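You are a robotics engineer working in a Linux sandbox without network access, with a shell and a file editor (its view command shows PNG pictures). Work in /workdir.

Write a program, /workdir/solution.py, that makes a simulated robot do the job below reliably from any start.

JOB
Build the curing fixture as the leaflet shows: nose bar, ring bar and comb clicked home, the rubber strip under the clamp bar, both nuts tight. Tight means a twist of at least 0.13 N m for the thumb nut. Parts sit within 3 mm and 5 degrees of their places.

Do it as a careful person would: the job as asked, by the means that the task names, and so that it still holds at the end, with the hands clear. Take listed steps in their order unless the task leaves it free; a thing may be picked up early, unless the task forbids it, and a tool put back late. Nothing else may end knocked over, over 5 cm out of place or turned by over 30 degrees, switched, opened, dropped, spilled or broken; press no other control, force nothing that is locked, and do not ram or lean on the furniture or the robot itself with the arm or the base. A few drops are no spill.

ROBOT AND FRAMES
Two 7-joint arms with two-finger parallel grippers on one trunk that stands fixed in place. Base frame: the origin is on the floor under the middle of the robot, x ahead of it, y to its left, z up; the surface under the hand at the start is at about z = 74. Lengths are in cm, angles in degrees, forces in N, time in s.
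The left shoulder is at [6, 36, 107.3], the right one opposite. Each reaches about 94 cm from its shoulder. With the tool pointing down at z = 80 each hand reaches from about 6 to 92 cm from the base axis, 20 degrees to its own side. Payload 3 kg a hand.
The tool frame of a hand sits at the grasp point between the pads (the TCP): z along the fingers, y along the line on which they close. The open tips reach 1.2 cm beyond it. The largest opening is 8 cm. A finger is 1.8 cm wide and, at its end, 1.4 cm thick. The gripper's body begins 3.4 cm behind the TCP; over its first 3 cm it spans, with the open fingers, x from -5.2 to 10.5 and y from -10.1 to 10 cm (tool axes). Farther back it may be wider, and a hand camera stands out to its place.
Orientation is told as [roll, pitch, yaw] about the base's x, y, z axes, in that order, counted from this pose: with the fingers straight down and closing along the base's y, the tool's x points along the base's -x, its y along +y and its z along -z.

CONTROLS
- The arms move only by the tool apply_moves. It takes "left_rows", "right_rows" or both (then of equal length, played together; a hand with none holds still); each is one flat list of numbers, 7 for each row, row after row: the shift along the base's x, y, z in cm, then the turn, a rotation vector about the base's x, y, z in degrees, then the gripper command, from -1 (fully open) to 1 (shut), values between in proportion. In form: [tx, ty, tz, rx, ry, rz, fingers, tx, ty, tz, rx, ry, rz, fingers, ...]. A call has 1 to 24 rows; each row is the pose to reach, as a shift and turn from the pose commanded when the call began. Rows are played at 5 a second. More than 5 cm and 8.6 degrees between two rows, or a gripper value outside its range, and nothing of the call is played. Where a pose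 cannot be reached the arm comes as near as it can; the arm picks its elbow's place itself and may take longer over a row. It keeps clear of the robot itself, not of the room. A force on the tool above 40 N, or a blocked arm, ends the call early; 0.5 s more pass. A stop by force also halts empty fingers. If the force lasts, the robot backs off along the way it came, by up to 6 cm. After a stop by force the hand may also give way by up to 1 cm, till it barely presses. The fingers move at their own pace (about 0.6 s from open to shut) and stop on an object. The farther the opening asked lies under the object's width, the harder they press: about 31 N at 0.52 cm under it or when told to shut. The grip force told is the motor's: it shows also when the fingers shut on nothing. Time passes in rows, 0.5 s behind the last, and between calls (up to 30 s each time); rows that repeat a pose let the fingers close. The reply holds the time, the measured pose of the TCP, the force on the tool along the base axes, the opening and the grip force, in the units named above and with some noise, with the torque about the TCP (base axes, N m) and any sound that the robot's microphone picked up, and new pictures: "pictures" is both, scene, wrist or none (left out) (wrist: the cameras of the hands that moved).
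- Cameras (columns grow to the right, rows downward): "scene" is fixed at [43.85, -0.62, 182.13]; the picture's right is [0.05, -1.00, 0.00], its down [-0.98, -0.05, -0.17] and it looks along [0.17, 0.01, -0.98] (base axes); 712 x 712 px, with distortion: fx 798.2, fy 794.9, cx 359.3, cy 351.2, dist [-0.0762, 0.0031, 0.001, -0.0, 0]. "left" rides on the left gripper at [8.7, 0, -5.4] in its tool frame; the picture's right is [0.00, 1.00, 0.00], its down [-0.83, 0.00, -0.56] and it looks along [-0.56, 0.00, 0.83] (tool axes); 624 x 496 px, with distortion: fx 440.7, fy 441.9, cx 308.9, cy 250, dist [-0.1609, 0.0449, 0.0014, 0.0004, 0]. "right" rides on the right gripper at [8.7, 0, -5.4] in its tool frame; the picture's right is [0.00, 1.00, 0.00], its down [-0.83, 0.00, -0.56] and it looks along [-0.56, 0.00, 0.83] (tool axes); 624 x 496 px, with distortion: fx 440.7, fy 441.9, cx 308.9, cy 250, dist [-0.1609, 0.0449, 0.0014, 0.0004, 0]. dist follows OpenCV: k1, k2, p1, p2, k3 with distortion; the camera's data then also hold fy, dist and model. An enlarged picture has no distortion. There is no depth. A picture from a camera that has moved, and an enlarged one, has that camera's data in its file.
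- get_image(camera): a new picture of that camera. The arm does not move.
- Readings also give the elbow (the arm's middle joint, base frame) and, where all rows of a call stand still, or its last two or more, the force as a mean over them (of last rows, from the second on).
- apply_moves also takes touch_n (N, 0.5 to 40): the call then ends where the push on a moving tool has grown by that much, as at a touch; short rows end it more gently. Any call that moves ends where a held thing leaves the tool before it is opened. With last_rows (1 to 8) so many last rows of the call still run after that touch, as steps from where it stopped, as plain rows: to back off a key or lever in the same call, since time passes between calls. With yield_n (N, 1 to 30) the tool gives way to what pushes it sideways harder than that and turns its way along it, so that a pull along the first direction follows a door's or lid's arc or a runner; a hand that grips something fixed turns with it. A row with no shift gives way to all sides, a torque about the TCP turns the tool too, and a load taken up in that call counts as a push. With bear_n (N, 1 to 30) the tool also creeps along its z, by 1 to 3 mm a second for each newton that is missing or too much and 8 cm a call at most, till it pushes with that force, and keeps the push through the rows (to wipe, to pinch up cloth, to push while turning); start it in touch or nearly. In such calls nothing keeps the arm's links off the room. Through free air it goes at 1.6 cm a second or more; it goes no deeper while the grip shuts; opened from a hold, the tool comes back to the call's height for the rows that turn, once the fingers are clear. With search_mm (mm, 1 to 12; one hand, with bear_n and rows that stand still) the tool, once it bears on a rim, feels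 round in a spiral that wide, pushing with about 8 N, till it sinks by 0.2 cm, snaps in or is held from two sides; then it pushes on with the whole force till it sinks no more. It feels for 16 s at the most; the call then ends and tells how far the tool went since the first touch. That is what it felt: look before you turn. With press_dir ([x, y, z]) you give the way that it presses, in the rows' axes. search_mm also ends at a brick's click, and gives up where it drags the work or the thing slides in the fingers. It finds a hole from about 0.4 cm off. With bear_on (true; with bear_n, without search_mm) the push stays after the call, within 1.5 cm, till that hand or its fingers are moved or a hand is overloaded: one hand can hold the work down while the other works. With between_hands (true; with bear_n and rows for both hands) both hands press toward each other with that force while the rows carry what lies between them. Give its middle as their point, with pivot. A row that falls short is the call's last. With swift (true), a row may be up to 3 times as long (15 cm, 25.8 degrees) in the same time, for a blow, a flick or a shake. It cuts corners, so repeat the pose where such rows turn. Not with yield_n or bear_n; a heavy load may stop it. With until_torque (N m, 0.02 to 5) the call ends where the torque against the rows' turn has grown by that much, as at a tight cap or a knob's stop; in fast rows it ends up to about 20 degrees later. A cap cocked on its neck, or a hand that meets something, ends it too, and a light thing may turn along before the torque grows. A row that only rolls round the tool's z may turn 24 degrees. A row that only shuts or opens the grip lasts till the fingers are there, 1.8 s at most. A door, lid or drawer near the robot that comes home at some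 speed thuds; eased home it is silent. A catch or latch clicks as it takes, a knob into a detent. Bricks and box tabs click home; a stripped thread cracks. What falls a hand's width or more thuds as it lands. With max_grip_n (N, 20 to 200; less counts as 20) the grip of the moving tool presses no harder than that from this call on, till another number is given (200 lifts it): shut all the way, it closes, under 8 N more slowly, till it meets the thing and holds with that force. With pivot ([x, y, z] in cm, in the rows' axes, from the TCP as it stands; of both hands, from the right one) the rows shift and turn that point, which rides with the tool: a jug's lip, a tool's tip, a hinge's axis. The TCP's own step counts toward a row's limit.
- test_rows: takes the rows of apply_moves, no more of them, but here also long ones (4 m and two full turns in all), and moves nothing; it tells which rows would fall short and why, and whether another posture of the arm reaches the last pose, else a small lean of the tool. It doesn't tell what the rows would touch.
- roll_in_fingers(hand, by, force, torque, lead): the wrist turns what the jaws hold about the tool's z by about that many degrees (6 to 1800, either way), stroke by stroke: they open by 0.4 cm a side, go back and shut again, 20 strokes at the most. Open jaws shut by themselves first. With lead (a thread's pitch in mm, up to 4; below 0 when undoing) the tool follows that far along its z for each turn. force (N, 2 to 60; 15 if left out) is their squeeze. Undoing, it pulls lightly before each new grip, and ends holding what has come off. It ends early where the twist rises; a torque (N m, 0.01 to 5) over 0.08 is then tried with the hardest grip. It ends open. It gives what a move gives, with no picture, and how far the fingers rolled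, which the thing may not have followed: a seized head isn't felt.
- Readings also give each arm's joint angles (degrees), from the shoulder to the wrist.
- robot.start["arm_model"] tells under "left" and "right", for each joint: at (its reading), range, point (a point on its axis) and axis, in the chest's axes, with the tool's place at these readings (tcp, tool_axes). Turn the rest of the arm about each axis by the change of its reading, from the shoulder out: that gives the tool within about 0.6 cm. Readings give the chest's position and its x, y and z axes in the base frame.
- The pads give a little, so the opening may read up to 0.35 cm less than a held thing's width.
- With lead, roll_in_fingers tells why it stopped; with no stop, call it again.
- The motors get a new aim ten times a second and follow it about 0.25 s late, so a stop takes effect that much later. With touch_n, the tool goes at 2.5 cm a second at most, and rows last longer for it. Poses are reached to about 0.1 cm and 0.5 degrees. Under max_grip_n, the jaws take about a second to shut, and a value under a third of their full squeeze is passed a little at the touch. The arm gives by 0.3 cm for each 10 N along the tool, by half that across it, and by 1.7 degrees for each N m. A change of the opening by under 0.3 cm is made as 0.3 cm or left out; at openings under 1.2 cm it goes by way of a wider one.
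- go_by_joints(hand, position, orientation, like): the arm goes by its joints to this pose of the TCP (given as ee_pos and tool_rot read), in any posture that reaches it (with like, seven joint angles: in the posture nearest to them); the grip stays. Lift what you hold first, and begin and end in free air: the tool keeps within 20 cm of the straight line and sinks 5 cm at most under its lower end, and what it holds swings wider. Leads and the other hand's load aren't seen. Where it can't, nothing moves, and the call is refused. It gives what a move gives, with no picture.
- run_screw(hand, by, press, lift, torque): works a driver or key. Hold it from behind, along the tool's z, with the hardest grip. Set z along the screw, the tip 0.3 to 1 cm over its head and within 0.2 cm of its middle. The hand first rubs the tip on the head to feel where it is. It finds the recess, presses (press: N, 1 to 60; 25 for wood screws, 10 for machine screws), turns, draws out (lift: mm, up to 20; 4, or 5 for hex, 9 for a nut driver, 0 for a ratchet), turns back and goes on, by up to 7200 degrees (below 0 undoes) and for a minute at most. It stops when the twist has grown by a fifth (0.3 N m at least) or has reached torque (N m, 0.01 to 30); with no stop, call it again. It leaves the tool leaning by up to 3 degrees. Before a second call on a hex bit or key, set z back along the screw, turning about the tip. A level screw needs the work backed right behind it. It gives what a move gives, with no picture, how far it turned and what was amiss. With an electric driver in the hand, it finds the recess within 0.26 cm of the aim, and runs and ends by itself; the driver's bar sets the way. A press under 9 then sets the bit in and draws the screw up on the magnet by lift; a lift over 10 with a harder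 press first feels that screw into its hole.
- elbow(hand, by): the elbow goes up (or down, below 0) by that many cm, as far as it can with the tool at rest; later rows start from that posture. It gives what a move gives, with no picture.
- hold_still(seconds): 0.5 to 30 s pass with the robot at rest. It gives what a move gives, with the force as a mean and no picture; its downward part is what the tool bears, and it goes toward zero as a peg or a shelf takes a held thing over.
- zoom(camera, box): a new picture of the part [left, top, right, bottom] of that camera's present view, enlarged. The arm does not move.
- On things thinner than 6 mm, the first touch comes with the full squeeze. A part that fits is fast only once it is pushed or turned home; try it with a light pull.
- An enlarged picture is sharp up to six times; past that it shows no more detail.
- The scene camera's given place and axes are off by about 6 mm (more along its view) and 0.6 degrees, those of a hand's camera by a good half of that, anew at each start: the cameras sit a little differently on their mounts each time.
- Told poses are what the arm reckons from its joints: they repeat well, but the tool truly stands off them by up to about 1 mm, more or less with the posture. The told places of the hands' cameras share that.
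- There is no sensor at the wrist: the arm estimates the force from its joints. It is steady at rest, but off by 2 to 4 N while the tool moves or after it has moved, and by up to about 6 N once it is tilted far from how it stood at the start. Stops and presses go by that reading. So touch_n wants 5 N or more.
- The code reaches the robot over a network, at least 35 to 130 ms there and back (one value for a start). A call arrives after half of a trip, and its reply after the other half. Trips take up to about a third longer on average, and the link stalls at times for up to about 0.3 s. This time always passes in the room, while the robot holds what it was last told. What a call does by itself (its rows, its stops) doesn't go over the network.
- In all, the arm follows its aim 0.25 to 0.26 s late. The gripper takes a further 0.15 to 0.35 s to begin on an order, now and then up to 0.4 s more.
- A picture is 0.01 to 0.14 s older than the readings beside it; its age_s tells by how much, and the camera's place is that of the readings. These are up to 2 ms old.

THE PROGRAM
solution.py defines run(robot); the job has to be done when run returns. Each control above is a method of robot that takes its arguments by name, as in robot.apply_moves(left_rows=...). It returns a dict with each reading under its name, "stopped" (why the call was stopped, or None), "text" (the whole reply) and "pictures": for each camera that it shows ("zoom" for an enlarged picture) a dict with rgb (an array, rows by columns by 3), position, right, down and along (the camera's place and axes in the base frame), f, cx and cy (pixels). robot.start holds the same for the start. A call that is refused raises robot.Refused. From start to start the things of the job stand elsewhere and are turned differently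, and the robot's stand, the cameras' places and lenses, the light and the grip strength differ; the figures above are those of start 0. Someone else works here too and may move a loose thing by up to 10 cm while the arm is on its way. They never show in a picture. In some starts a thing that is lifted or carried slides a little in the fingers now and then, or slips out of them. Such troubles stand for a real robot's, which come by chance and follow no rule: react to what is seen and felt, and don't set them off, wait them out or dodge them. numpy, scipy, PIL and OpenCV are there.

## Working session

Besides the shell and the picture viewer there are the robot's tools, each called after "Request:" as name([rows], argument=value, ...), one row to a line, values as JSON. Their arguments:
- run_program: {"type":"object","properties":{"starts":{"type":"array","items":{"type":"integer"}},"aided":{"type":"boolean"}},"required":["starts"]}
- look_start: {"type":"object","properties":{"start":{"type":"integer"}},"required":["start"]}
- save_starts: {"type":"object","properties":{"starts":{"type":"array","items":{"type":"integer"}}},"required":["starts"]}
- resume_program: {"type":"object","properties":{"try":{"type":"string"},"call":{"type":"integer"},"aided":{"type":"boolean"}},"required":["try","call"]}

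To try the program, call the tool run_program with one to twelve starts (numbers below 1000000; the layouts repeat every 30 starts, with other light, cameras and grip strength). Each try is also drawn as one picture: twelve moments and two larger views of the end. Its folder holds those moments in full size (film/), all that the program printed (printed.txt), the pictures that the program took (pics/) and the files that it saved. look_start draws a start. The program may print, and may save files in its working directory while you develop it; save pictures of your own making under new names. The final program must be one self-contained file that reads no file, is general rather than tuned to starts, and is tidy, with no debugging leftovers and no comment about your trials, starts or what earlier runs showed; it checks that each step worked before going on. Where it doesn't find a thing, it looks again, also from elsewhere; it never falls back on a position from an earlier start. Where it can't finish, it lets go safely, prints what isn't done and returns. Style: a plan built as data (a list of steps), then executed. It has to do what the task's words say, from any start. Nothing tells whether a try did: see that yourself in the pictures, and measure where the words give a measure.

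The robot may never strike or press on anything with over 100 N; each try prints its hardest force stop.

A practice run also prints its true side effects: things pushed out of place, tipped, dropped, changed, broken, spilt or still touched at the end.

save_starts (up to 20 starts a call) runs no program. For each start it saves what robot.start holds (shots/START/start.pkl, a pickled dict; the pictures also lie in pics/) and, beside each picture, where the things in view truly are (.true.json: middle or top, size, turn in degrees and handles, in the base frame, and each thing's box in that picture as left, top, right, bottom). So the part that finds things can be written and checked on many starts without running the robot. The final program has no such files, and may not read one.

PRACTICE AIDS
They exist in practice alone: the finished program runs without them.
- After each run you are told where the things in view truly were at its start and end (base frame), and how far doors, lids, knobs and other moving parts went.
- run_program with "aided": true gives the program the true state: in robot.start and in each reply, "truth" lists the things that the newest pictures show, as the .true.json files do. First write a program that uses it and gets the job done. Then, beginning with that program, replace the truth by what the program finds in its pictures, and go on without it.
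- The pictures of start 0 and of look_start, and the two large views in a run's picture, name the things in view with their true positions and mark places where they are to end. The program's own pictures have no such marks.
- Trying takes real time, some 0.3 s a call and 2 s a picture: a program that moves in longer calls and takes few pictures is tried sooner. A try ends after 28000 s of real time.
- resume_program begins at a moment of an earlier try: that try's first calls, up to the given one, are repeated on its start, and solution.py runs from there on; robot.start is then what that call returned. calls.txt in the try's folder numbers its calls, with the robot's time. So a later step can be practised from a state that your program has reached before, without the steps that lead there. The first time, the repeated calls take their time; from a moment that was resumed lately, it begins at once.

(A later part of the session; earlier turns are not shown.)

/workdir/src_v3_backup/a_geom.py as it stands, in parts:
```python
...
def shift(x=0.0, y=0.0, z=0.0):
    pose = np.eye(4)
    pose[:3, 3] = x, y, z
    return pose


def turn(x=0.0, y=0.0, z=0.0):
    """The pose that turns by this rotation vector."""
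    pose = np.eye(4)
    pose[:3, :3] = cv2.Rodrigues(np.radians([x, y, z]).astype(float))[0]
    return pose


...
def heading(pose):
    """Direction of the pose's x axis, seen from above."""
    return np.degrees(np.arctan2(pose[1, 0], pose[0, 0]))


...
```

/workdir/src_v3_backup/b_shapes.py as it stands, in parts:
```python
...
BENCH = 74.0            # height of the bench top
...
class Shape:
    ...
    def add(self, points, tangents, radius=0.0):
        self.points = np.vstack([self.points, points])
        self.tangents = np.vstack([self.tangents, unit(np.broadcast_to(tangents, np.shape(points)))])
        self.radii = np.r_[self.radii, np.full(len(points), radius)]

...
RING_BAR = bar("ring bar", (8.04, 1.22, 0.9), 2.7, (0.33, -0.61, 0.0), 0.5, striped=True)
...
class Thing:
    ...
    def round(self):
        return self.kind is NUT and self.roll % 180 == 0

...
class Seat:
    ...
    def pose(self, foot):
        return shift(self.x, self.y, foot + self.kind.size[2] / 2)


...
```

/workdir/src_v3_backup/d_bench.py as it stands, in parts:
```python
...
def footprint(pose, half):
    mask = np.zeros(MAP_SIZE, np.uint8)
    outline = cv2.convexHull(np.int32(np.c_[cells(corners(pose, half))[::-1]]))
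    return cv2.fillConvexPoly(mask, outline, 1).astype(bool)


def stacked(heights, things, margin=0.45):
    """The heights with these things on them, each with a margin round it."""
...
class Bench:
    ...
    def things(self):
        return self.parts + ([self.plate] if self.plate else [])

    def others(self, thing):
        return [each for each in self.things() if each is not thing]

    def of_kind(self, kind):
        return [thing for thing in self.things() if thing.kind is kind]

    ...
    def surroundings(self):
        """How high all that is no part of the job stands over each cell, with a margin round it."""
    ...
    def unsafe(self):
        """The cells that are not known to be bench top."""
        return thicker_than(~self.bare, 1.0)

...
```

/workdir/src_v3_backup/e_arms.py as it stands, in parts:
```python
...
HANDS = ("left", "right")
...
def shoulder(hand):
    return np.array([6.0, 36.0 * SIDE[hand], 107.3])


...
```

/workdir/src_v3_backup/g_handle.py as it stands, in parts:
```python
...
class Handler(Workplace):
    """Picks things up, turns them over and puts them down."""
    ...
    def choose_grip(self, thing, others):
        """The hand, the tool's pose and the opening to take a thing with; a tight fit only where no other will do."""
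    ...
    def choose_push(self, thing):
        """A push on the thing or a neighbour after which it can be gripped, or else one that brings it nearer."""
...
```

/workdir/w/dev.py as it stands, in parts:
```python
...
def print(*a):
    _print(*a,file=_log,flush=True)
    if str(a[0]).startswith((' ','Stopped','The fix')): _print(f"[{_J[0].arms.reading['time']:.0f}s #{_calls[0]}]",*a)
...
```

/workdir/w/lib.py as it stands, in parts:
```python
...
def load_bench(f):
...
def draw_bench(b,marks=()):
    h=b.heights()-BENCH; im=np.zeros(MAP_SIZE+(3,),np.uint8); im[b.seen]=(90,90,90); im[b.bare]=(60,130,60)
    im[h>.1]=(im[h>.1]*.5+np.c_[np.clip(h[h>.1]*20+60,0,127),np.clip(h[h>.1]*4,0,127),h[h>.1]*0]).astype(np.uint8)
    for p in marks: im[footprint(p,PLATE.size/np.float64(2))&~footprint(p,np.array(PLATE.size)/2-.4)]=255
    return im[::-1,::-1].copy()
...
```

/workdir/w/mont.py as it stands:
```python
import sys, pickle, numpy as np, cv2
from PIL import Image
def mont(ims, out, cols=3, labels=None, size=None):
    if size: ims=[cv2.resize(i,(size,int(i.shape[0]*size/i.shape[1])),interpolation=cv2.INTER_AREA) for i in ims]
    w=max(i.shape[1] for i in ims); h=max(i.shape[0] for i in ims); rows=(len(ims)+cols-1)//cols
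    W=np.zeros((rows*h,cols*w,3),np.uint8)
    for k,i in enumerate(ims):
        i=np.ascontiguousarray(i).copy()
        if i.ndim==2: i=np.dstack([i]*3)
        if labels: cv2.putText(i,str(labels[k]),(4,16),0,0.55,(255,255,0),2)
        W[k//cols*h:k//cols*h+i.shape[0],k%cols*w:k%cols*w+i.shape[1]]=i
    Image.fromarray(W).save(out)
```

```bash
cd /workdir; cat src/h_job.py; cat w/lib.py; cat w/dev.py
```

```text
# ---------------------------------------------------------------- the job

CLICK_FORCE = 33.0      # the most that a part is pressed with
TIGHT_TORQUE = 0.22     # well over what the job asks, and under what the fingers can pass on
HOLD_FORCE = 12.0       # with which the plate is held down
ATTEMPTS = 12


class Job(Handler):
    """The steps of the leaflet."""

    def over_seat(self, seat, foot, grip, hands=HANDS):
        """The hand, and the tool's pose on the plate, for a part at this height over its seat."""
        plate = self.plate()
        if seat.kind is NUT:
            toward_middle = np.degrees(np.arctan2(seat.y, seat.x))
            yaws = [toward_middle + swing for swing in (0, -30, 30, -60, 60, -90, 90)]
        else:
            yaws = [0, 180]
        options = [(k / 4 * (seat.kind is NUT), hand, plate.pose @ seat.pose(foot) @ turn(z=yaw) @ grip)
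                   for hand in hands for k, yaw in enumerate(yaws)]
        _, hand, tool = min(options, key=lambda option: option[0] + strain(*option[1:]))
        return hand, inverse(plate.pose) @ tool

    def mount(self, seat):
        """Lays a part at its seat, as often as it takes till it is seen to sit there."""
        bench = self.bench
        for _ in range(6):
            if seat in bench.mounted:
                return
            place = self.plate().pose @ seat.pose(seat.laid)
            near = [part for part in bench.of_kind(seat.kind) if apart(part.pose, place) < 4 and not part.fallen]
            if near and not self.holder() and self.sits(seat):
                bench.remove(near[0])
                bench.mounted.append(seat)
            else:
                self.lay(seat)
        if seat not in bench.mounted:
            raise Trouble(f"the {seat.kind.name} does not sit at its place")

    def doubt(self, seat, why):
        """Counts a part as loose again: the next attempt looks at a nut anew, and lays any other part anew."""
        stuck = seat.kind is not NUT
        self.bench.mounted.remove(seat)
        self.bench.note(Thing(seat.kind, self.plate().pose @ seat.pose(seat.laid), sure=stuck, fallen=stuck))
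        raise Trouble(f"the {seat.kind.name} {why}")

    def lay(self, seat):
        """Lays a part onto its pins or studs, or into its pocket."""
        arms = self.arms
        hand = self.fetch(seat.kind)
        load = arms.load[hand]
        _, tool = self.over_seat(seat, seat.laid, inverse(load.pose), [hand])
        part, mouth = tool @ load.pose, seat.mouth - seat.laid
        self.travel(hand, self.plate().pose @ shift(z=mouth + 0.9) @ tool)
        for _ in range(2):
            view = arms.look(hand)
            self.sight_load(hand, view)
            goal = self.sight_plate(hand, view) @ part @ inverse(load.pose)
            arms.settle(hand, shift(z=mouth + 0.25) @ goal)
        self.lower(hand, goal, mouth)
        arms.rise(hand, 0.025 * max(0, arms.push(hand)) + seat.drop)
        self.bench.note(replace(arms.release(hand, 0.38), sure=False))
        arms.rise(hand, 3)

    def lower(self, hand, goal, mouth):
        """Lets the load sink to the goal under a light push, feeling for the way in if it sits on the rim."""
        arms, searched = self.arms, False
        for _ in range(6):
            before = arms.pose(hand)[2, 3] - goal[2, 3]
            arms.play(hand, [arms.aim[hand]] * int(5 + 4 * before), bear_n=10)
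            left = arms.pose(hand)[2, 3] - goal[2, 3]
            if left > min(0.25, mouth / 2) and before - left < 0.1 and not searched:
                arms.play(hand, [arms.aim[hand]] * 3, bear_n=10, search_mm=3)
                left, searched = arms.pose(hand)[2, 3] - goal[2, 3], True
            if left < min(0.25, mouth / 2):
                return
        arms.load[hand].sure = False
        raise Trouble(f"the {arms.load[hand].kind.name} does not go in")

    def sight_seat(self, hand, seat):
        """Looks at a seat; gives the plate's pose and the height of its part's foot, or None if none sits there."""
        view, shape = self.arms.look(hand), seat.kind.shape
        plate = self.sight_plate(hand, view)
        expected = plate @ seat.pose((seat.foot + seat.laid) / 2)
        if seat.kind is NUT:
            start, spread = search_pose([view], shape, expected, grid(z=(0.4, 0.04)), 0.05), [0.01, 0.01, 0.3, 0.1, 0.1, 0]
        else:
            start, spread = expected, [0.1, 0.1, 0.1, 0.5, 1, 1]
        seen = fit_pose([view], shape, start, spread, reaches=(0.12, 0.08, 0.05))
        miss, foot = offset(expected, seen), (inverse(plate) @ seen)[2, 3] - seat.kind.size[2] / 2
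        in_place = np.abs(miss[:2]).max() < 0.25 and seat.foot - 0.2 < foot < seat.laid + 0.2 and np.abs(miss[3:]).max() < 3
        return plate, foot if in_place and support([view], shape, seen) > 0.65 else None

    def sits(self, seat):
        """Whether a part is seen to sit at its seat, from above or else from aside."""
        lower_hand = min(HANDS, key=lambda hand: apart(self.arms.aim[hand], self.plate().pose))
        for swing in (0, 40):
            hand, tool = self.over_seat(seat, seat.laid, shift(z=6) @ turn(z=swing) @ DOWN, [lower_hand])
            self.arms.asked[hand] = 8.0
            self.travel(hand, self.plate().pose @ tool)
            if self.sight_seat(hand, seat)[1] is not None:
                return True
        return False

    def click(self, seat):
        """Presses this part home, and the earlier ones again where a catch was heard to let go."""
        self.mount(seat)
        due = CLICK_SEATS[:CLICK_SEATS.index(seat) + 1]
        for each in due[min(self.arms.latched, len(due) - 1):] + due:
            if self.arms.latched < len(due):
                self.press(each)
        if self.arms.latched < len(due):
            self.doubt(seat, "has not clicked")

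    def press(self, seat):
        """Presses on a part with the shut fingers till it is heard to snap in."""
        arms = self.arms
        hand, tool = self.over_seat(seat, seat.foot, shift(z=seat.kind.size[2] / 2) @ leaning(0))
        self.travel(hand, self.plate().pose @ shift(z=4) @ tool)
        top = self.sight_plate(hand, arms.look(hand)) @ tool
        arms.asked[hand] = 0.0
        arms.bear_down(hand, top, CLICK_FORCE)
        arms.rise(hand, 4)

    def run_down(self, seat):
        """Spins a nut down its stud till it nearly bears on the clamp bar."""
        arms = self.arms
        self.mount(seat)
        for _ in range(6):
            hand, tool = self.over_seat(seat, seat.foot, grip_pose(Thing(NUT, np.eye(4))))
            arms.asked[hand] = 8.0
            self.travel(hand, self.plate().pose @ shift(z=4) @ tool)
            plate, foot = self.sight_seat(hand, seat)
            if foot is None:
                self.doubt(seat, "is not on its stud")
            if foot < seat.foot + 0.04:
                return
            tool = plate @ shift(z=foot - seat.foot) @ tool
            arms.asked[hand] = NUT.size[1] + 0.9
            arms.move(hand, shift(z=2) @ tool, step=0.7)
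            arms.descend(hand, tool)
            arms.settle(hand, tool)
            turns = min((foot - seat.foot) / THREAD_PITCH, 5)
            reply = arms.spin(hand, by=360 * turns, force=15, torque=0.1, lead=10 * THREAD_PITCH)
            if foot - reply["fingers rolled"] / 360 * THREAD_PITCH < seat.foot + (0.1 if reply["stopped"] else 0.02):
                return
        raise Trouble("the thumb nut does not run down")

    def stance(self, seat):
        """The hand to twist a nut with, its pose on the plate, and that of the other hand on the nose bar."""
        plate, nut, options = self.plate().pose, seat.pose(seat.foot), []
        for x, lean in itertools.product((-3, 0, 3), (30, 22)):
            rest = shift(x, NOSE_SEAT.y, NOSE_SEAT.foot + NOSE_BAR.size[2])
            yaw = np.degrees(np.arctan2(*(rest - nut)[1::-1, 3]))
            hand = "left" if (plate @ (nut - rest))[1, 3] > 0 else "right"
            grip, press = nut @ grip_pose(Thing(NUT, np.eye(4)), yaw), rest @ turn(z=yaw + 180) @ leaning(lean)
            cost = (30 - lean) / 4 - (plate @ rest)[0, 3] / 3 + self.effort(other(hand), plate @ press)
            options.append((cost, hand, grip, press))
        return min(options, key=lambda option: option[0])[1:]

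    def tighten(self, seat):
        """One hand holds the plate down by the nose bar while the other twists the nut."""
        arms, plate = self.arms, self.plate()
        hand, grip, press = self.stance(seat)
        helper = other(hand)
        self.failed.append(plate.pose @ press)
        arms.asked[hand], arms.asked[helper] = 8.0, 0.0
        self.travel(hand, plate.pose @ shift(z=4) @ grip)
        self.travel(helper, plate.pose @ shift(z=4) @ press, alone=False)
        try:
            arms.bear_down(helper, self.sight_plate(hand, arms.look(hand)) @ press, 0.6 * HOLD_FORCE)
            arms.play(helper, [arms.aim[helper]] * 5, bear_n=HOLD_FORCE, bear_on=True, press_dir=[0, 0, -1])
            pose = self.sight_plate(hand, arms.look(hand))
            arms.asked[hand] = NUT.size[1] + 0.9
            arms.move(hand, pose @ shift(z=2) @ grip, step=0.7)
            arms.descend(hand, pose @ grip)
            self.twist(hand, pose @ grip @ turn(z=-20))
            self.failed.pop()
        finally:
            arms.set_fingers(hand, NUT.size[1] + 0.9)
            arms.rise(hand, 5)
            arms.rise(helper, 5)
            self.park(helper)

    def twist(self, hand, start):
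        """Stroke by stroke, till the nut has twice been felt to withstand the full twist at rest."""
        arms, slack, withstood = self.arms, [], 0
        for _ in range(24):
            arms.settle(hand, start)
            slack.append(arms.torque(hand))
            if arms.push(other(hand)) < HOLD_FORCE / 2:
                raise Trouble("the plate is not held down")
            arms.grip(hand, NUT.size[1])
            if arms.play(hand, [start @ turn(z=angle) for angle in range(2, 42, 2)], until_torque=TIGHT_TORQUE)["stopped"]:
                for _ in range(4):
                    arms.play(hand, [arms.aim[hand] @ turn(z=1.5)] * 3)
                    if arms.torque(hand) - np.mean(slack) > TIGHT_TORQUE:
                        withstood += 1
                        break
            if withstood == 2:
                return
            arms.set_fingers(hand, NUT.size[1] + 0.9)
        raise Trouble("the thumb nut does not get tight")

    def clear_hands(self):
        for hand in HANDS:
            self.park(hand)

    def recover(self):
        """Lets go of what is not meant to be held, lifts the hands and doubts the plate's place."""
        arms = self.arms
        while arms.dropped:
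            lost = arms.dropped.pop()
            self.bench.note(replace(lost, pose=level(lost.pose, lost.resting_height), sure=False))
        for hand in HANDS:
            if not arms.load[hand] and arms.asked[hand] < arms.opening(hand) - 0.3:
                arms.set_fingers(hand, arms.opening(hand) + 0.6)
            arms.aim[hand] = arms.pose(hand)
            if arms.aim[hand][2, 3] < BENCH + 10:
                arms.rise(hand, 5)
        for hand in sorted(HANDS, key=lambda hand: arms.aim[hand][2, 2], reverse=True):
            self.park(hand)
        if self.bench.plate:
            self.bench.plate.sure = False

    def carry_out(self, action, arguments):
        """Tries a step till it has worked; gives the last trouble if it has not."""
        trouble = None
        for _ in range(ATTEMPTS):
            try:
                if trouble:
                    self.recover()
                action(self, *arguments)
                return None
            except (Trouble, self.arms.robot.Refused) as error:
                trouble = error
                print(f"  {trouble}")
        return trouble

    def leave_safely(self):
        self.recover()
        while hand := self.holder():
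            self.put_down(hand, self.free_spot(hand, self.site[:2, 3]))
        self.clear_hands()


PLAN = [
    ("find the plate and the parts", Job.survey),
    ("stand the plate where both hands reach it", Job.place_plate),
    ("check the left camera against the plate", Job.calibrate, "left"),
    ("check the right camera against the plate", Job.calibrate, "right"),
    ("lay the nose bar on its pins", Job.mount, NOSE_SEAT),
    ("click the nose bar home", Job.click, NOSE_SEAT),
    ("lay the ring bar on its pins", Job.mount, RING_SEAT),
    ("click the ring bar home", Job.click, RING_SEAT),
    ("stand the comb in its pocket", Job.mount, COMB_SEAT),
    ("click the comb home", Job.click, COMB_SEAT),
    ("lay the rubber strip over the studs", Job.mount, STRIP_SEAT),
    ("lay the clamp bar on the strip", Job.mount, CLAMP_SEAT),
    ("set the first nut on its stud", Job.mount, NUT_SEATS[0]),
    ("run the first nut down", Job.run_down, NUT_SEATS[0]),
    ("set the second nut on its stud", Job.mount, NUT_SEATS[1]),
    ("run the second nut down", Job.run_down, NUT_SEATS[1]),
    ("tighten the first nut", Job.tighten, NUT_SEATS[0]),
    ("tighten the second nut", Job.tighten, NUT_SEATS[1]),
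    ("try the first nut again", Job.tighten, NUT_SEATS[0]),
    ("make sure that all catches still hold", Job.click, COMB_SEAT),
    ("take the hands clear", Job.clear_hands),
]


def run(robot):
    job = Job(robot)
    for number, (name, action, *arguments) in enumerate(PLAN):
        print(name)
        trouble = job.carry_out(action, arguments)
        if trouble:
            job.carry_out(Job.leave_safely, ())
            print(f"Stopped: {trouble}. Not done: " + "; ".join(step[0] for step in PLAN[number:]))
            return
    print("The fixture is built.")
import sys,pickle,json,glob,os,time; sys.path.insert(0,'/workdir/w')
_src=''.join(open(f).read() for f in sorted(glob.glob('/workdir/src/*.py')))
exec(compile(_src,'src','exec'))
np.set_printoptions(precision=2,suppress=True,linewidth=170)
from mont import mont
KN={'fixture plate':PLATE,'rubber strip':STRIP,'clamp bar':CLAMP_BAR,'slotted nose bar':NOSE_BAR,'brass ring bar':RING_BAR,'cord comb':COMB,'thumb nut':NUT}
def layout(n):
    T=[]
    for f in sorted(glob.glob(f'/workdir/shots/{n}/pics/*.true.json')):
        for t in json.load(open(f))['things']:
            if not any(u['name']==t['name'] and u['centre']==t['centre'] for u in T): T.append(t)
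    return T
def load_pic(f):
    d=json.load(open(f[:-4]+'.json')); d['rgb']=cv2.imread(f)[...,::-1].copy(); return d

def load_bench(f):
    d=pickle.load(open(f,'rb')) if isinstance(f,str) else f; b=Bench(); n=MAP_SIZE[0]*MAP_SIZE[1]
    b.seen=np.unpackbits(d['seen'])[:n].reshape(MAP_SIZE).astype(bool); b.bare=np.unpackbits(d['bare'])[:n].reshape(MAP_SIZE).astype(bool); b.own_tint=d['own']
    K={k.name:k for k in KINDS}
    b.mounted+=[[*CLICK_SEATS,STRIP_SEAT,CLAMP_SEAT,*NUT_SEATS][k] for k in d.get('mounted',[])]
    for name,pose,roll,sure in d['things']:
        t=Thing(K[name],pose,roll,sure=sure,mounted=b.mounted if name=='plate' else [])
        if name=='plate': b.plate=t
        else: b.parts.append(t)
    return b,d
def draw_bench(b,marks=()):
    h=b.heights()-BENCH; im=np.zeros(MAP_SIZE+(3,),np.uint8); im[b.seen]=(90,90,90); im[b.bare]=(60,130,60)
    im[h>.1]=(im[h>.1]*.5+np.c_[np.clip(h[h>.1]*20+60,0,127),np.clip(h[h>.1]*4,0,127),h[h>.1]*0]).astype(np.uint8)
    for p in marks: im[footprint(p,PLATE.size/np.float64(2))&~footprint(p,np.array(PLATE.size)/2-.4)]=255
    return im[::-1,::-1].copy()
def overlay(v,items,scale=1.0,within=0.045):
    im=cv2.resize(v.rgb,None,fx=scale,fy=scale,interpolation=cv2.INTER_CUBIC)
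    for s,pose,bl in items:
        m=match_edges(v,s,pose,within,bl)
        if m:
            u=v.project(carry(pose,m.points)); ok=m.found&(np.abs(m.misses(pose))<np.maximum(within,1.4/m.scale))
            for a,o in zip(u,ok): cv2.circle(im,tuple(int(round(((k+.5)*scale-.5)*16)) for k in a),20,(0,255,255) if o else (255,0,0),-1,cv2.LINE_AA,4)
    return im
def pic_of(run,call):
    d=f'/workdir/runs/{run}/'; takers=[l for l in open(d+'calls.txt') if 'get_image' in l or 'zoom' in l]
    fs=[f for f in sorted(glob.glob(d+'pics/*.png')) if not f.split('/')[-1].startswith('000')]
    return fs[max(i for i,l in enumerate(takers) if int(l.split()[0])<=call)]

# ---- development only
import pickle, time as _time, traceback
np.set_printoptions(precision=2, suppress=True, linewidth=190)
def six(p): return np.r_[p[:3,3],rotation_vector(p)]
def xyh(p): return f"({p[0,3]:.2f},{p[1,3]:.2f},{p[2,3]:.2f} h{heading(p):.1f})"
def overlay(v,items,scale=1.0,within=0.045):
    im=cv2.resize(v.rgb,None,fx=scale,fy=scale,interpolation=cv2.INTER_CUBIC)
    for s,pose,bl in items:
        m=match_edges(v,s,pose,within,bl)
        if m:
            u=v.project(carry(pose,m.points)); ok=m.found&(np.abs(m.misses(pose))<np.maximum(within,1/m.scale))
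            for a,o in zip(u,ok): cv2.circle(im,tuple(int(round(((k+.5)*scale-.5)*16)) for k in a),14,(0,255,255) if o else (255,0,0),-1,cv2.LINE_AA,4)
    return im
_odd={}; _n=[0]; _J=[None]; _calls=[0]
def save(tag,v,items):
    _n[0]+=1; cv2.imwrite(f'o{_n[0]:03d}_{tag}.jpg',overlay(v,items)[...,::-1]); return f'o{_n[0]:03d}'
_log=open('log.txt','w'); _print=print
def log(*a): _print(f"  [{_J[0].arms.reading['time']:.0f}s #{_calls[0]}]",*a,file=_log,flush=True)
def print(*a):
    _print(*a,file=_log,flush=True)
    if str(a[0]).startswith((' ','Stopped','The fix')): _print(f"[{_J[0].arms.reading['time']:.0f}s #{_calls[0]}]",*a)
def wrapm(cls,name,after=None,before=None):
    f=getattr(cls,name)
    def g(self,*a,**k):
        c=before(self,*a,**k) if before else None
        r=None
        try:
            r=f(self,*a,**k); return r
        finally:
            if after: after(self,r,c,*a,**k)
    g.__name__=name; setattr(cls,name,g)
def _init(self,r,c,robot): _J[0]=self
wrapm(Workplace,'__init__',_init)
def _call(self,r,c,control,**k):
    _calls[0]+=1
    if r and 'leant' in r['text']: print(' LEANT',[l for l in r['text'].split('\n') if 'leant' in l])
    if r and 'left_elbow' in r:
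        for h in HANDS:
            q=r[h+'_joint angles']
            if (abs(r[h+'_elbow'][1])>42 or max(abs(q[0]),abs(q[2]))>75 or abs(q[4])>140) and _odd.get(h)!=round(q[0]/5): _odd[h]=round(q[0]/5); log('POSTURE',h,q,r[h+'_elbow'],r[h+'_ee_pos'])
    if control=='go_by_joints': log('UNWOUND',k['hand'],r and r[k['hand']+'_joint angles'])
    if r and 'until_torque' not in k and (r.get('stopped') or r.get('heard') or 'bear_n' in k or control=='roll_in_fingers'):
        h=k.get('hand') or ('left' if 'left_rows' in k else 'right')
        log(control,h,{a:b for a,b in k.items() if not a.endswith('rows')},'pos',r.get(h+'_ee_pos'),'F',r.get(h+'_force'),'w',r.get(h+'_width'),r.get('fingers rolled') or '',r.get('heard') or '',(r.get('stopped') or '')[:90])
wrapm(Arms,'call',_call)
_sc=[None]; _stripe=shows_stripes; _ff=fit_freely
def fit_freely(view,load,pose):
    r=_ff(view,load,pose); _sc[0]=round(float(_stripe(view,load.size,r)),3); return r
def _sight(self,r,c,view,thing,span,blockers=()):
    log('sight',thing.kind.name,thing.roll,f'{thing.score:.2f}',xyh(thing.pose),'moved',offset(c,thing.pose)[[0,1,5]],save(thing.kind.name.split()[0],view,[(thing.shape,thing.pose,blockers)]))
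wrapm(Workplace,'sight',_sight,lambda s,view,thing,*a:thing.pose.copy())
def _note(self,r,c,thing): log('note',thing.kind.name,thing.roll,f'{thing.score:.2f}',xyh(thing.pose),thing.sure)
wrapm(Bench,'note',_note)
def _take(self,r,c,hand,thing,grip):
    l=self.arms.load[hand]
    if l: log('take',hand,l.kind.name,'w',self.arms.opening(hand),'pose',six(DOWN@l.pose),'seen-pose',l.in_view and offset(*l.in_view),l.sure,_sups[-3:],'roll',l.roll,'stripes',_sc[0])
wrapm(Handler,'take',_take)
def _sl(self,r,c,hand,view):
    l=self.arms.load[hand]; p=self.arms.pose(hand)@l.pose
    log('load',l.kind.name,l.sure,_sups[-2:],'corr',offset(c,l.pose),save('load',view,[(l.shape,p,())]))
wrapm(Handler,'sight_load',_sl,lambda s,hand,view:s.arms.load[hand].pose.copy())
wrapm(Workplace,'calibrate',lambda s,r,c,hand:log('mount',hand,six(s.arms.mount[hand]),xyh(s.bench.plate.pose)))
wrapm(Handler,'approach',None,lambda s,thing,hand,tool,op:log('approach',thing.kind.name,'FALLEN'*thing.fallen,hand,six(inverse(thing.pose)@tool@DOWN),'open',round(op,2),round(swivel(hand,tool)),round(stretch(hand,tool),1)))
wrapm(Handler,'choose_push',lambda s,r,c,thing:print(' push',thing.kind.name,r and (r.thing.kind.name,r.way[:2],r.hand,xyh(r.thing.pose),xyh(r.end))))
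wrapm(Workplace,'look_over',None,lambda s,x,y:log('look_over',round(x),round(y)))
_fv=fit_votes; _last=[None,None]; _ffn=fit_fallen
def fit_votes(*a):
    _last[0]=_fv(*a); return _last[0]
def fit_fallen(*a):
    _last[1]=_ffn(*a); return _last[1]
def _tr(self,r,c,views,kind,x,y):
    (rough,share),(exact,score)=_last; ims=[]; t=fallen(kind,exact,score)
    for v in views:
        im=overlay(v,[(kind.shape,exact,())]); u=v.project(corners(rough,np.divide(kind.size,2)))
        for i,j in itertools.combinations(range(8),2):
            if i^j in(1,2,4): cv2.line(im,tuple(np.int32(u[i])),tuple(np.int32(u[j])),(255,255,0),1,cv2.LINE_AA)
        m=np.int32(np.clip(u.mean(0),200,v.size-200)); ims.append(cv2.resize(im[max(0,m[1]-200):m[1]+200,max(0,m[0]-200):m[0]+200],(400,400)))
    _n[0]+=1; cv2.imwrite(f't{_n[0]:03d}.jpg',np.hstack(ims)[...,::-1])
    pickle.dump(dict(views=[dict(v.__dict__,_smooth={}) for v in views],kind=kind.name,x=x,y=y,bench=c),open(f't{_n[0]:03d}.pkl','wb'))
    print(' trace',kind.name,f'{share:.2f} {score:.2f}',t.roll,xyh(inverse(self.plate.pose)@t.pose),'tilt',t.pose[2,:2],f't{_n[0]:03d}')
SEATS=[*CLICK_SEATS,STRIP_SEAT,CLAMP_SEAT,*NUT_SEATS]
def _pack(b): return dict(seen=np.packbits(b.seen),bare=np.packbits(b.bare),own=b.own_tint,things=[(t.kind.name,t.pose,t.roll,t.sure) for t in b.things()],mounted=[SEATS.index(s) for s in b.mounted])
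wrapm(Bench,'trace',_tr,lambda s,*a:_pack(s))
wrapm(Handler,'choose_site',lambda s,r,c:r and log('site',xyh(r[0]),[p.kind.name for p in r[1]]))
wrapm(Handler,'put_down',None,lambda s,hand,tool:log('put_down',hand,s.arms.load[hand].kind.name,xyh(tool)))
wrapm(Job,'lower',lambda s,r,c,hand,goal,mouth:log('lowered to',offset(goal,s.arms.pose(hand))),lambda s,hand,goal,mouth:log('lower',hand,xyh(goal),'mouth',round(mouth,2)))
wrapm(Arms,'play',lambda s,r,c,hand,poses,**k:'until_torque' in k and log('stroke',round(difference(poses[0],s.pose(hand))[1]+2,1),bool(r and r['stopped']),s.opening(hand)))
wrapm(Arms,'torque',lambda s,r,c,hand:log('torque',r,'held' if s.asked[hand]==0 else '',s.push(other(hand))))
wrapm(Arms,'bear_down',lambda s,r,c,hand,top,force:log('bear_down',hand,force,s.push(hand),offset(top,s.pose(hand))[:3],s.reading[hand+'_joint angles'],round(wrist_bend(hand,top))))
_sup=support; _sups=[]
def support(*a,**k):
    r=_sup(*a,**k); _sups.append(round(float(r),2)); return r
wrapm(Job,'sight_seat',lambda s,r,c,hand,seat:log('seat',seat.kind.name,'foot',r and r[1] and round(r[1],3),_sups[-1:]))
def _dump(self,r,c,action,arguments):
    a=self.arms
    pickle.dump(dict(_pack(self.bench),mount=a.mount,asked=a.asked,latched=a.latched,calls=_calls[0],aim=a.aim,site=self.site,pics={h:dict(a.robot.start['pictures'][h],rgb=np.zeros((496,624,1),bool)) for h in HANDS}),open(f'state{_calls[0]:04d}.pkl','wb'))
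    log('step ended',r or '')
wrapm(Job,'carry_out',_dump)
PLAN=[(n,getattr(Job,a.__name__),*r) for n,a,*r in PLAN]
```

```bash
cd /workdir/w; cat > moved_mc.py <<'EOF'
from lib import *
# usage: moved_mc.py SEED N RUNPREFIX...   moves one part 5-10 cm, and sees whether the planner gets at it
R=np.random.default_rng(int(sys.argv[1])); N=int(sys.argv[2]); bad=tot=0; done=set()
for r in sys.argv[3:]:
    for d in sorted(glob.glob(f'/workdir/runs/{r}*')):
        fs=sorted(glob.glob(d+'/state*.pkl'))
        if not fs: continue
        import re
        n=int(re.findall(r'\d+',d.split('/')[-1])[-1])%30
        if n in done: continue
        done.add(n)
        b,_=load_bench(fs[0]); J=Handler.__new__(Handler); J.bench=b; J.failed=[]
        if not b.plate: continue
        t=time.time(); out=[]
        S=b.surroundings(); b.surroundings=lambda S=S:S
        far=sorted(b.parts,key=lambda p:-min(np.linalg.norm(p.pose[:2,3]-shoulder(h)[:2]) for h in HANDS))
        for p in far[:N]:
            saved=[(x,x.pose.copy()) for x in b.things()]; J.failed=[]
            for _ in range(60):
                a=R.uniform(-90,90); L=R.uniform(5,10)
                q=shift(L*np.cos(np.radians(a)),L*np.sin(np.radians(a)))@p.pose@turn(z=R.normal(0,10)); m=footprint(q,p.size/2)
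                if not (m&((stacked(S,b.others(p),.3)>BENCH+.1)|b.unsafe())).any(): p.pose=q; break
            else: continue
            tot+=1; start=p.pose[:2,3].copy(); rr=min(np.linalg.norm(p.pose[:2,3]-shoulder(h)[:2]) for h in HANDS); k=0
            for k in range(6):
                if J.choose_grip(p,b.others(p)): out.append(f'{p.kind.name[:5]}@{rr:.0f}:{k}'); break
                try: u=J.choose_push(p)
                except Trouble: out.append(f'{p.kind.name}:NONE!!! {start} r{rr:.0f} h{heading(p.pose):.0f}'); bad+=1; break
                u.thing.pose=u.end; J.failed.append(u.tool)
            else: out.append('LOOP!!!'); bad+=1
            for x,q in saved: x.pose=q
        print(d.split('/')[-1],out,f'{time.time()-t:.0f}s',flush=True)
print(bad,'of',tot)
EOF
ls ../runs | tr '\n' ' ' | cut -c1-1500; echo; (OMP_NUM_THREADS=1 timeout 560 python3 moved_mc.py 1 3 044 036 034 033 031 028 027 > mc1.txt 2>&1 &) ; OMP_NUM_THREADS=1 timeout 560 python3 moved_mc.py 2 3 044 036 034 033 031 028 027 > mc2.txt 2>&1; sleep 5; cat mc1.txt mc2.txt
```

```text
003_start1 004_start1 005_start2 006_start1 007_start1 008_start1 009_start1 010_start1 011_start1 012_start1 013_start1 014_start1 015_start1 016_start3 016_start7 017_start3 018_start3 019_start3 020_start3 021_start3 021_start7 022_start0 022_start11 022_start20 022_start28 022_start3 022_start8 023_start11 024_start11 025_start11 026_start3 027_start1 027_start10 027_start12 027_start13 027_start14 027_start15 027_start16 027_start2 027_start4 027_start5 027_start6 027_start9 028_start17 028_start18 028_start19 028_start21 028_start22 028_start23 028_start24 028_start25 028_start26 028_start27 028_start29 029_start33 029_start38 029_start41 029_start50 030_start33 031_start65 031_start67 031_start68 031_start71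 031_start74 031_start80 032_start71 033_start101 033_start110 033_start61 033_start73 033_start77 033_start85 034_start126 034_start131 034_start133 034_start138 034_start144 034_start147 035_start138 036_start150 036_start152 036_start153 036_start154 036_start159 036_start160 036_start162 036_start165 037_start166 037_start169 037_start171 037_start172 037_start173 037_start176 038_start154 039_start154 040_start154 041_start196 041_start199 041_start201 041_start202 041_start203 041_start206 041_start208 041_start209 042_start166 042_start169 042_start171 042_start172 043_start17 043_start176 043_start2 043_start7 044_start210 044_start211 044_start213 044_start214 044_start215 044_start218 044_start220 044_start221 044_start224 044_start230 

044_start210 ['nose bar:NONE!!! [ 96.63 -28.5 ] r91 h28', 'thumb@79:0', 'clamp@78:0'] 155s
044_start211 ['thumb@71:0', 'thumb@71:0', 'ring @71:1'] 5s
044_start213 ['clamp@68:0', 'thumb@64:0', 'ring @59:0'] 1s
044_start214 ['rubbe@76:0', 'ring @72:0', 'clamp@70:0'] 1s
044_start210 ['nose @86:0', 'thumb@79:0', 'clamp@79:0'] 6s
044_start211 ['thumb@71:0', 'thumb@74:0', 'ring @71:0'] 2s
044_start213 ['clamp@67:0', 'thumb@68:0', 'ring @58:0'] 1s
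044_start214 ['rubbe@77:0', 'ring @72:0', 'clamp@71:0'] 1s
044_start215 ['comb@81:0', 'nose @81:1', 'ring @80:0'] 6s
044_start218 ['clamp@86:1', 'thumb@78:0', 'nose @81:0'] 10s
044_start220 ['thumb@80:0', 'ring @71:0', 'rubbe@71:0'] 1s
044_start221 ['thumb@75:0', 'rubbe@61:0', 'clamp@66:0'] 1s
044_start224 ['clamp@72:0', 'thumb@67:0', 'rubbe@62:0'] 1s
044_start230 ['thumb@81:0', 'comb@84:1', 'thumb@74:0'] 7s
036_start152 ['thumb@72:0', 'nose @68:0', 'comb@69:0'] 2s
036_start159 ['thumb nut:NONE!!! [ 94.27 -20.04] r90 h32', 'comb@77:0', 'rubbe@72:0'] 18s
036_start162 ['thumb@76:0', 'clamp@77:0', 'comb@72:0'] 2s
036_start165 ['ring @81:0', 'clamp@79:0', 'nose @76:0'] 2s
034_start126 ['nose @67:0', 'clamp@66:0', 'comb@50:0'] 1s
034_start133 ['thumb@66:0', 'rubbe@63:0', 'thumb@63:0'] 2s
034_start138 ['clamp@72:0', 'ring @66:0', 'thumb@64:0'] 2s
034_start144 ['rubbe@72:1', 'clamp@70:0', 'thumb@65:0'] 5s
034_start147 ['clamp@68:0', 'thumb@72:0', 'comb@56:0'] 2s
033_start77 ['thumb@64:0', 'clamp@58:0', 'thumb@54:0'] 2s
033_start85 ['ring @73:1', 'rubbe@64:0', 'clamp@64:0'] 6s
031_start67 ['ring bar:NONE!!! [74.    5.79] r74 h81', 'rubbe@62:0', 'thumb@55:0'] 21s
028_start19 ['clamp@80:1', 'nose @78:0', 'thumb@64:0'] 7s
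028_start21 ['thumb@79:0', 'clamp@82:1', 'comb@82:1'] 13s
028_start22 ['thumb@65:0', 'nose @61:0', 'rubbe@62:0'] 2s
028_start23 ['thumb@73:0', 'thumb@63:0', 'comb@69:0'] 2s
028_start26 ['ring bar:NONE!!! [80.36  2.18] r82 h117', 'clamp@79:0', 'rubbe@68:0'] 29s
028_start29 ['thumb@61:0', 'rubbe@52:0', 'thumb@55:0'] 2s
027_start16 ['ring @67:0', 'thumb@66:0', 'clamp@67:1'] 5s
3 of 87
```

```bash
cd /workdir/w; cat mc1.txt | tail -32; cat > mc_show.py <<'EOF'
from lib import *
ims=[]
for d,kind,xy,h in (('031_start67',RING_BAR,(74,5.79),81),('028_start26',RING_BAR,(80.36,2.18),117)):
    b,_=load_bench(sorted(glob.glob(f'/workdir/runs/{d}/state*.pkl'))[0])
    p=b.of_kind(kind)[0]; print(p.pose[:2,3],heading(p.pose),p.roll); p.pose=shift(*xy,p.pose[2,3])@turn(z=h)
    ims.append(draw_bench(b))
cv2.imwrite('a.png',np.hstack(ims))
EOF
OMP_NUM_THREADS=1 python3 mc_show.py
```

```text
044_start210 ['nose bar:NONE!!! [ 96.63 -28.5 ] r91 h28', 'thumb@79:0', 'clamp@78:0'] 155s
044_start211 ['thumb@71:0', 'thumb@71:0', 'ring @71:1'] 5s
044_start213 ['clamp@68:0', 'thumb@64:0', 'ring @59:0'] 1s
044_start214 ['rubbe@76:0', 'ring @72:0', 'clamp@70:0'] 1s
[69.55 13.34] 77.79963479604845 0
[79.28  8.14] 117.12132773302393 0
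```

View /workdir/w/a.png

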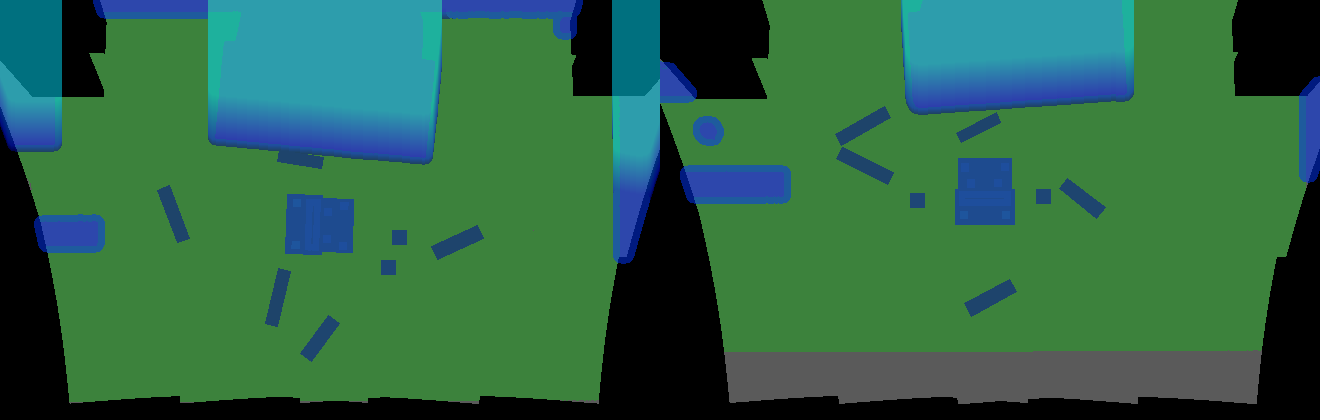

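```bash
cd /workdir/w; pkill -f moved_mc; cat > mc_one.py <<'EOF'
import faulthandler,sys; faulthandler.dump_traceback_later(330,exit=True)
sys.argv=['x','1','3','044']
src=open('moved_mc.py').read().replace("for k in range(6):","for k in range(6):\n                print('   ',p.kind.name,p.pose[:2,3],round(heading(p.pose)),k,round(time.time()-t),flush=True)\n                if n==0: break")
exec(src)
EOF
OMP_NUM_THREADS=1 python3 mc_one.py 2>&1 | tail -40
```

```text
    ring bar [55.4   4.58] 17 0 1
044_start213 ['clamp@68:0', 'thumb@64:0', 'ring @59:0'] 1s
    rubber strip [76.84 -8.61] 175 0 0
    ring bar [ 77.51 -27.63] 128 0 0
    clamp bar [68.09 -3.67] 156 0 1
044_start214 ['rubbe@76:0', 'ring @72:0', 'clamp@70:0'] 1s
    comb [ 81.38 -12.53] 77 0 0
    comb [ 78.46 -11.85] 77 1 7
    nose bar [ 86.85 -21.42] 91 0 8
    nose bar [ 86.7  -15.42] 91 1 51
    nose bar [86.55 -9.42] 91 2 132
    nose bar [86.4  -3.42] 91 3 183
    nose bar [83.73  1.95] 91 4 233
    nose bar [82.34  1.5 ] 125 5 237
    ring bar [81.    4.16] 25 0 237
044_start215 ['comb@79:1', 'nose @82:5', 'ring @81:0'] 238s
    clamp bar [85.77 -0.84] 78 0 0
    clamp bar [82.18 -5.65] 78 1 13
    thumb nut [78.63 -1.64] 83 0 14
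    nose bar [81.99 -5.57] 157 0 16
044_start218 ['clamp@87:1', 'thumb@80:0', 'nose @82:0'] 17s
    thumb nut [78.45 17.55] 174 0 0
    ring bar [76.75 14.58] 48 0 1
    rubber strip [72.04 22.25] -3 0 1
044_start220 ['thumb@75:0', 'ring @74:0', 'rubbe@67:0'] 2s
    thumb nut [ 74.07 -13.95] 168 0 0
    rubber strip [67.38  3.8 ] -179 0 1
    clamp bar [66.79 -1.77] 54 0 1
044_start221 ['thumb@72:0', 'rubbe@69:0', 'clamp@70:0'] 1s
    clamp bar [77.32  8.53] 108 0 0
    clamp bar [74.46  7.62] 108 1 5
    thumb nut [ 77.1  -18.44] 164 0 6
    rubber strip [68.9  23.85] 13 0 6
044_start224 ['clamp@76:1', 'thumb@73:0', 'rubbe@64:0'] 7s
    thumb nut [81.64 10.43] 91 0 0
    comb [81.32 -0.37] 64 0 3
    comb [80.36  0.54] 29 1 7
    thumb nut [76.96 -6.87] 178 0 7
044_start230 ['thumb@80:0', 'comb@83:1', 'thumb@77:0'] 8s
0 of 30
```

```bash
cd /workdir; cat src/*.py > /tmp/all.py; python3 - <<'EOF'
import ast,re,collections
s=open('/tmp/all.py').read(); t=ast.parse(s)
names=collections.Counter(re.findall(r'[A-Za-z_]\w*',s))
for n in ast.walk(t):
    if isinstance(n,(ast.FunctionDef,ast.ClassDef)) and names[n.name]<2: print('unused def',n.name)
used=collections.Counter()
for n in ast.walk(t):
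    if isinstance(n,ast.Name) and isinstance(n.ctx,ast.Load): used[n.id]+=1
    if isinstance(n,ast.Attribute) and isinstance(n.ctx,ast.Load): used[n.attr]+=1
for n in ast.walk(t):
    if isinstance(n,(ast.FunctionDef,ast.ClassDef)) and not used[n.name]: print('never loaded def',n.name)
    if isinstance(n,ast.Name) and isinstance(n.ctx,ast.Store) and not used[n.id]: print('unused name',n.id,n.lineno)
    if isinstance(n,ast.Attribute) and isinstance(n.ctx,ast.Store) and not used[n.attr]: print('unused attr',n.attr,n.lineno)
for f in ast.walk(t):
    if isinstance(f,ast.FunctionDef):
        loads={n.id for n in ast.walk(f) if isinstance(n,ast.Name) and isinstance(n.ctx,ast.Load)}
        for n in ast.walk(f):
            if isinstance(n,ast.Name) and isinstance(n.ctx,ast.Store) and n.id not in loads and n.id!='_': print('unused local',f.name,n.id)
        for a in f.args.args:
            if a.arg not in loads and a.arg!='self': print('unused arg',f.name,a.arg)
for i,l in enumerate(s.split('\n'),1):
    if len(l)>120: print(i,len(l),l.strip()[:150])
EOF
```

```text
never loaded def run
unused name _ 520
unused name _ 950
unused name _ 950
unused name _ 1099
unused name _ 1118
unused name _ 1155
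unused name _ 1407
unused name _ 1723
unused name _ 1755
unused name _ 1802
unused name _ 1830
unused name _ 1843
unused name _ 1904
unused name _ 1963
unused name _ 2004
unused name _ 625
unused name _ 1636
unused name _ 1796
unused name _ 1827
unused name _ 1970
unused name _ 1538
unused name _ 741
unused name _ 849
unused name _ 1435
unused name _ 1435
unused name _ 1436
unused name _ 1436
unused name _ 832
730 121 """For each point, from -1 to 1: whether the view shows the kind's colour there; 0 where known things are in the way.
741 122 depths = view.depths([(pose, half) for _, pose, half in pieces] + [(pose, half + 0.4) for pose, half in view.fingers])
767 126 trials = np.c_[middles, random.uniform(-90, 90, 15000), random.normal(0, 15 * tilt, 15000), random.uniform(0, 180, 15000)]
779 126 turns = [turn(z=yaw) @ turn(x=tilt) for tilt in range(0, 181, 30) for yaw in range(0, 360, 30 if tilt % 180 else 360)]
785 131 fits = [fit_pose(views, kind.shape, start, [0.3, 0.3, 0.3, 12, *[12 if kind is NUT else 3] * 2], blockers) for start in starts]
849 124 exact, score = fit_fallen(views, kind, rough, [(pose, half) for thing in known for _, pose, half in thing.pieces()])
1354 121 """The lean of the tool that best levels a thing held at this pose, or stands a nut up; and the tilt that is left."""
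1458 123 return fit_pose([view], load.shape, pose, [0.3, 0.03, 0.3, 0.5, 2, 0.3 * (not load.round)], reaches=(0.08, 0.05, 0.05))
1462 123 """The pose of a thing that has just been taken, the pose that it seems to have in the view, and how well that fits."""
1523 128 if rival and rival.score > thing.score and (rival.roll != thing.roll or difference(rival.pose, thing.pose)[1] > 20):
1534 125 """Lifts the first of the things that the fingers get at, or else makes room at the first; fallen parts go before."""
1587 122 cost = (np.linalg.norm(spots - arms.aim[hand][:2, 3], axis=2) / 10 + np.linalg.norm(spots - WORK_SITE, axis=2) / 5
1595 128 best = [index for index in zip(*np.unravel_index(np.argsort(cost, axis=None)[:40], cost.shape)) if cost[index] < np.inf]
1596 124 options = [(cost[index], shift(*spots[index]) @ turn(z=yaw) @ leant) for index in best for yaw in range(0, 360, 30)]
1746 122 gaps = [distance_to(cv2.dilate(footprint(part.pose, part.size / 2).astype(np.uint8), body) > 0) for part in parts]
1861 123 start, spread = search_pose([view], shape, expected, grid(z=(0.4, 0.04)), 0.05), [0.01, 0.01, 0.3, 0.1, 0.1, 0]
1866 124 in_place = np.abs(miss[:2]).max() < 0.25 and seat.foot - 0.2 < foot < seat.laid + 0.2 and np.abs(miss[3:]).max() < 3
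1969 123 if arms.play(hand, [start @ turn(z=angle) for angle in range(2, 42, 2)], until_torque=TIGHT_TORQUE)["stopped"]:
```

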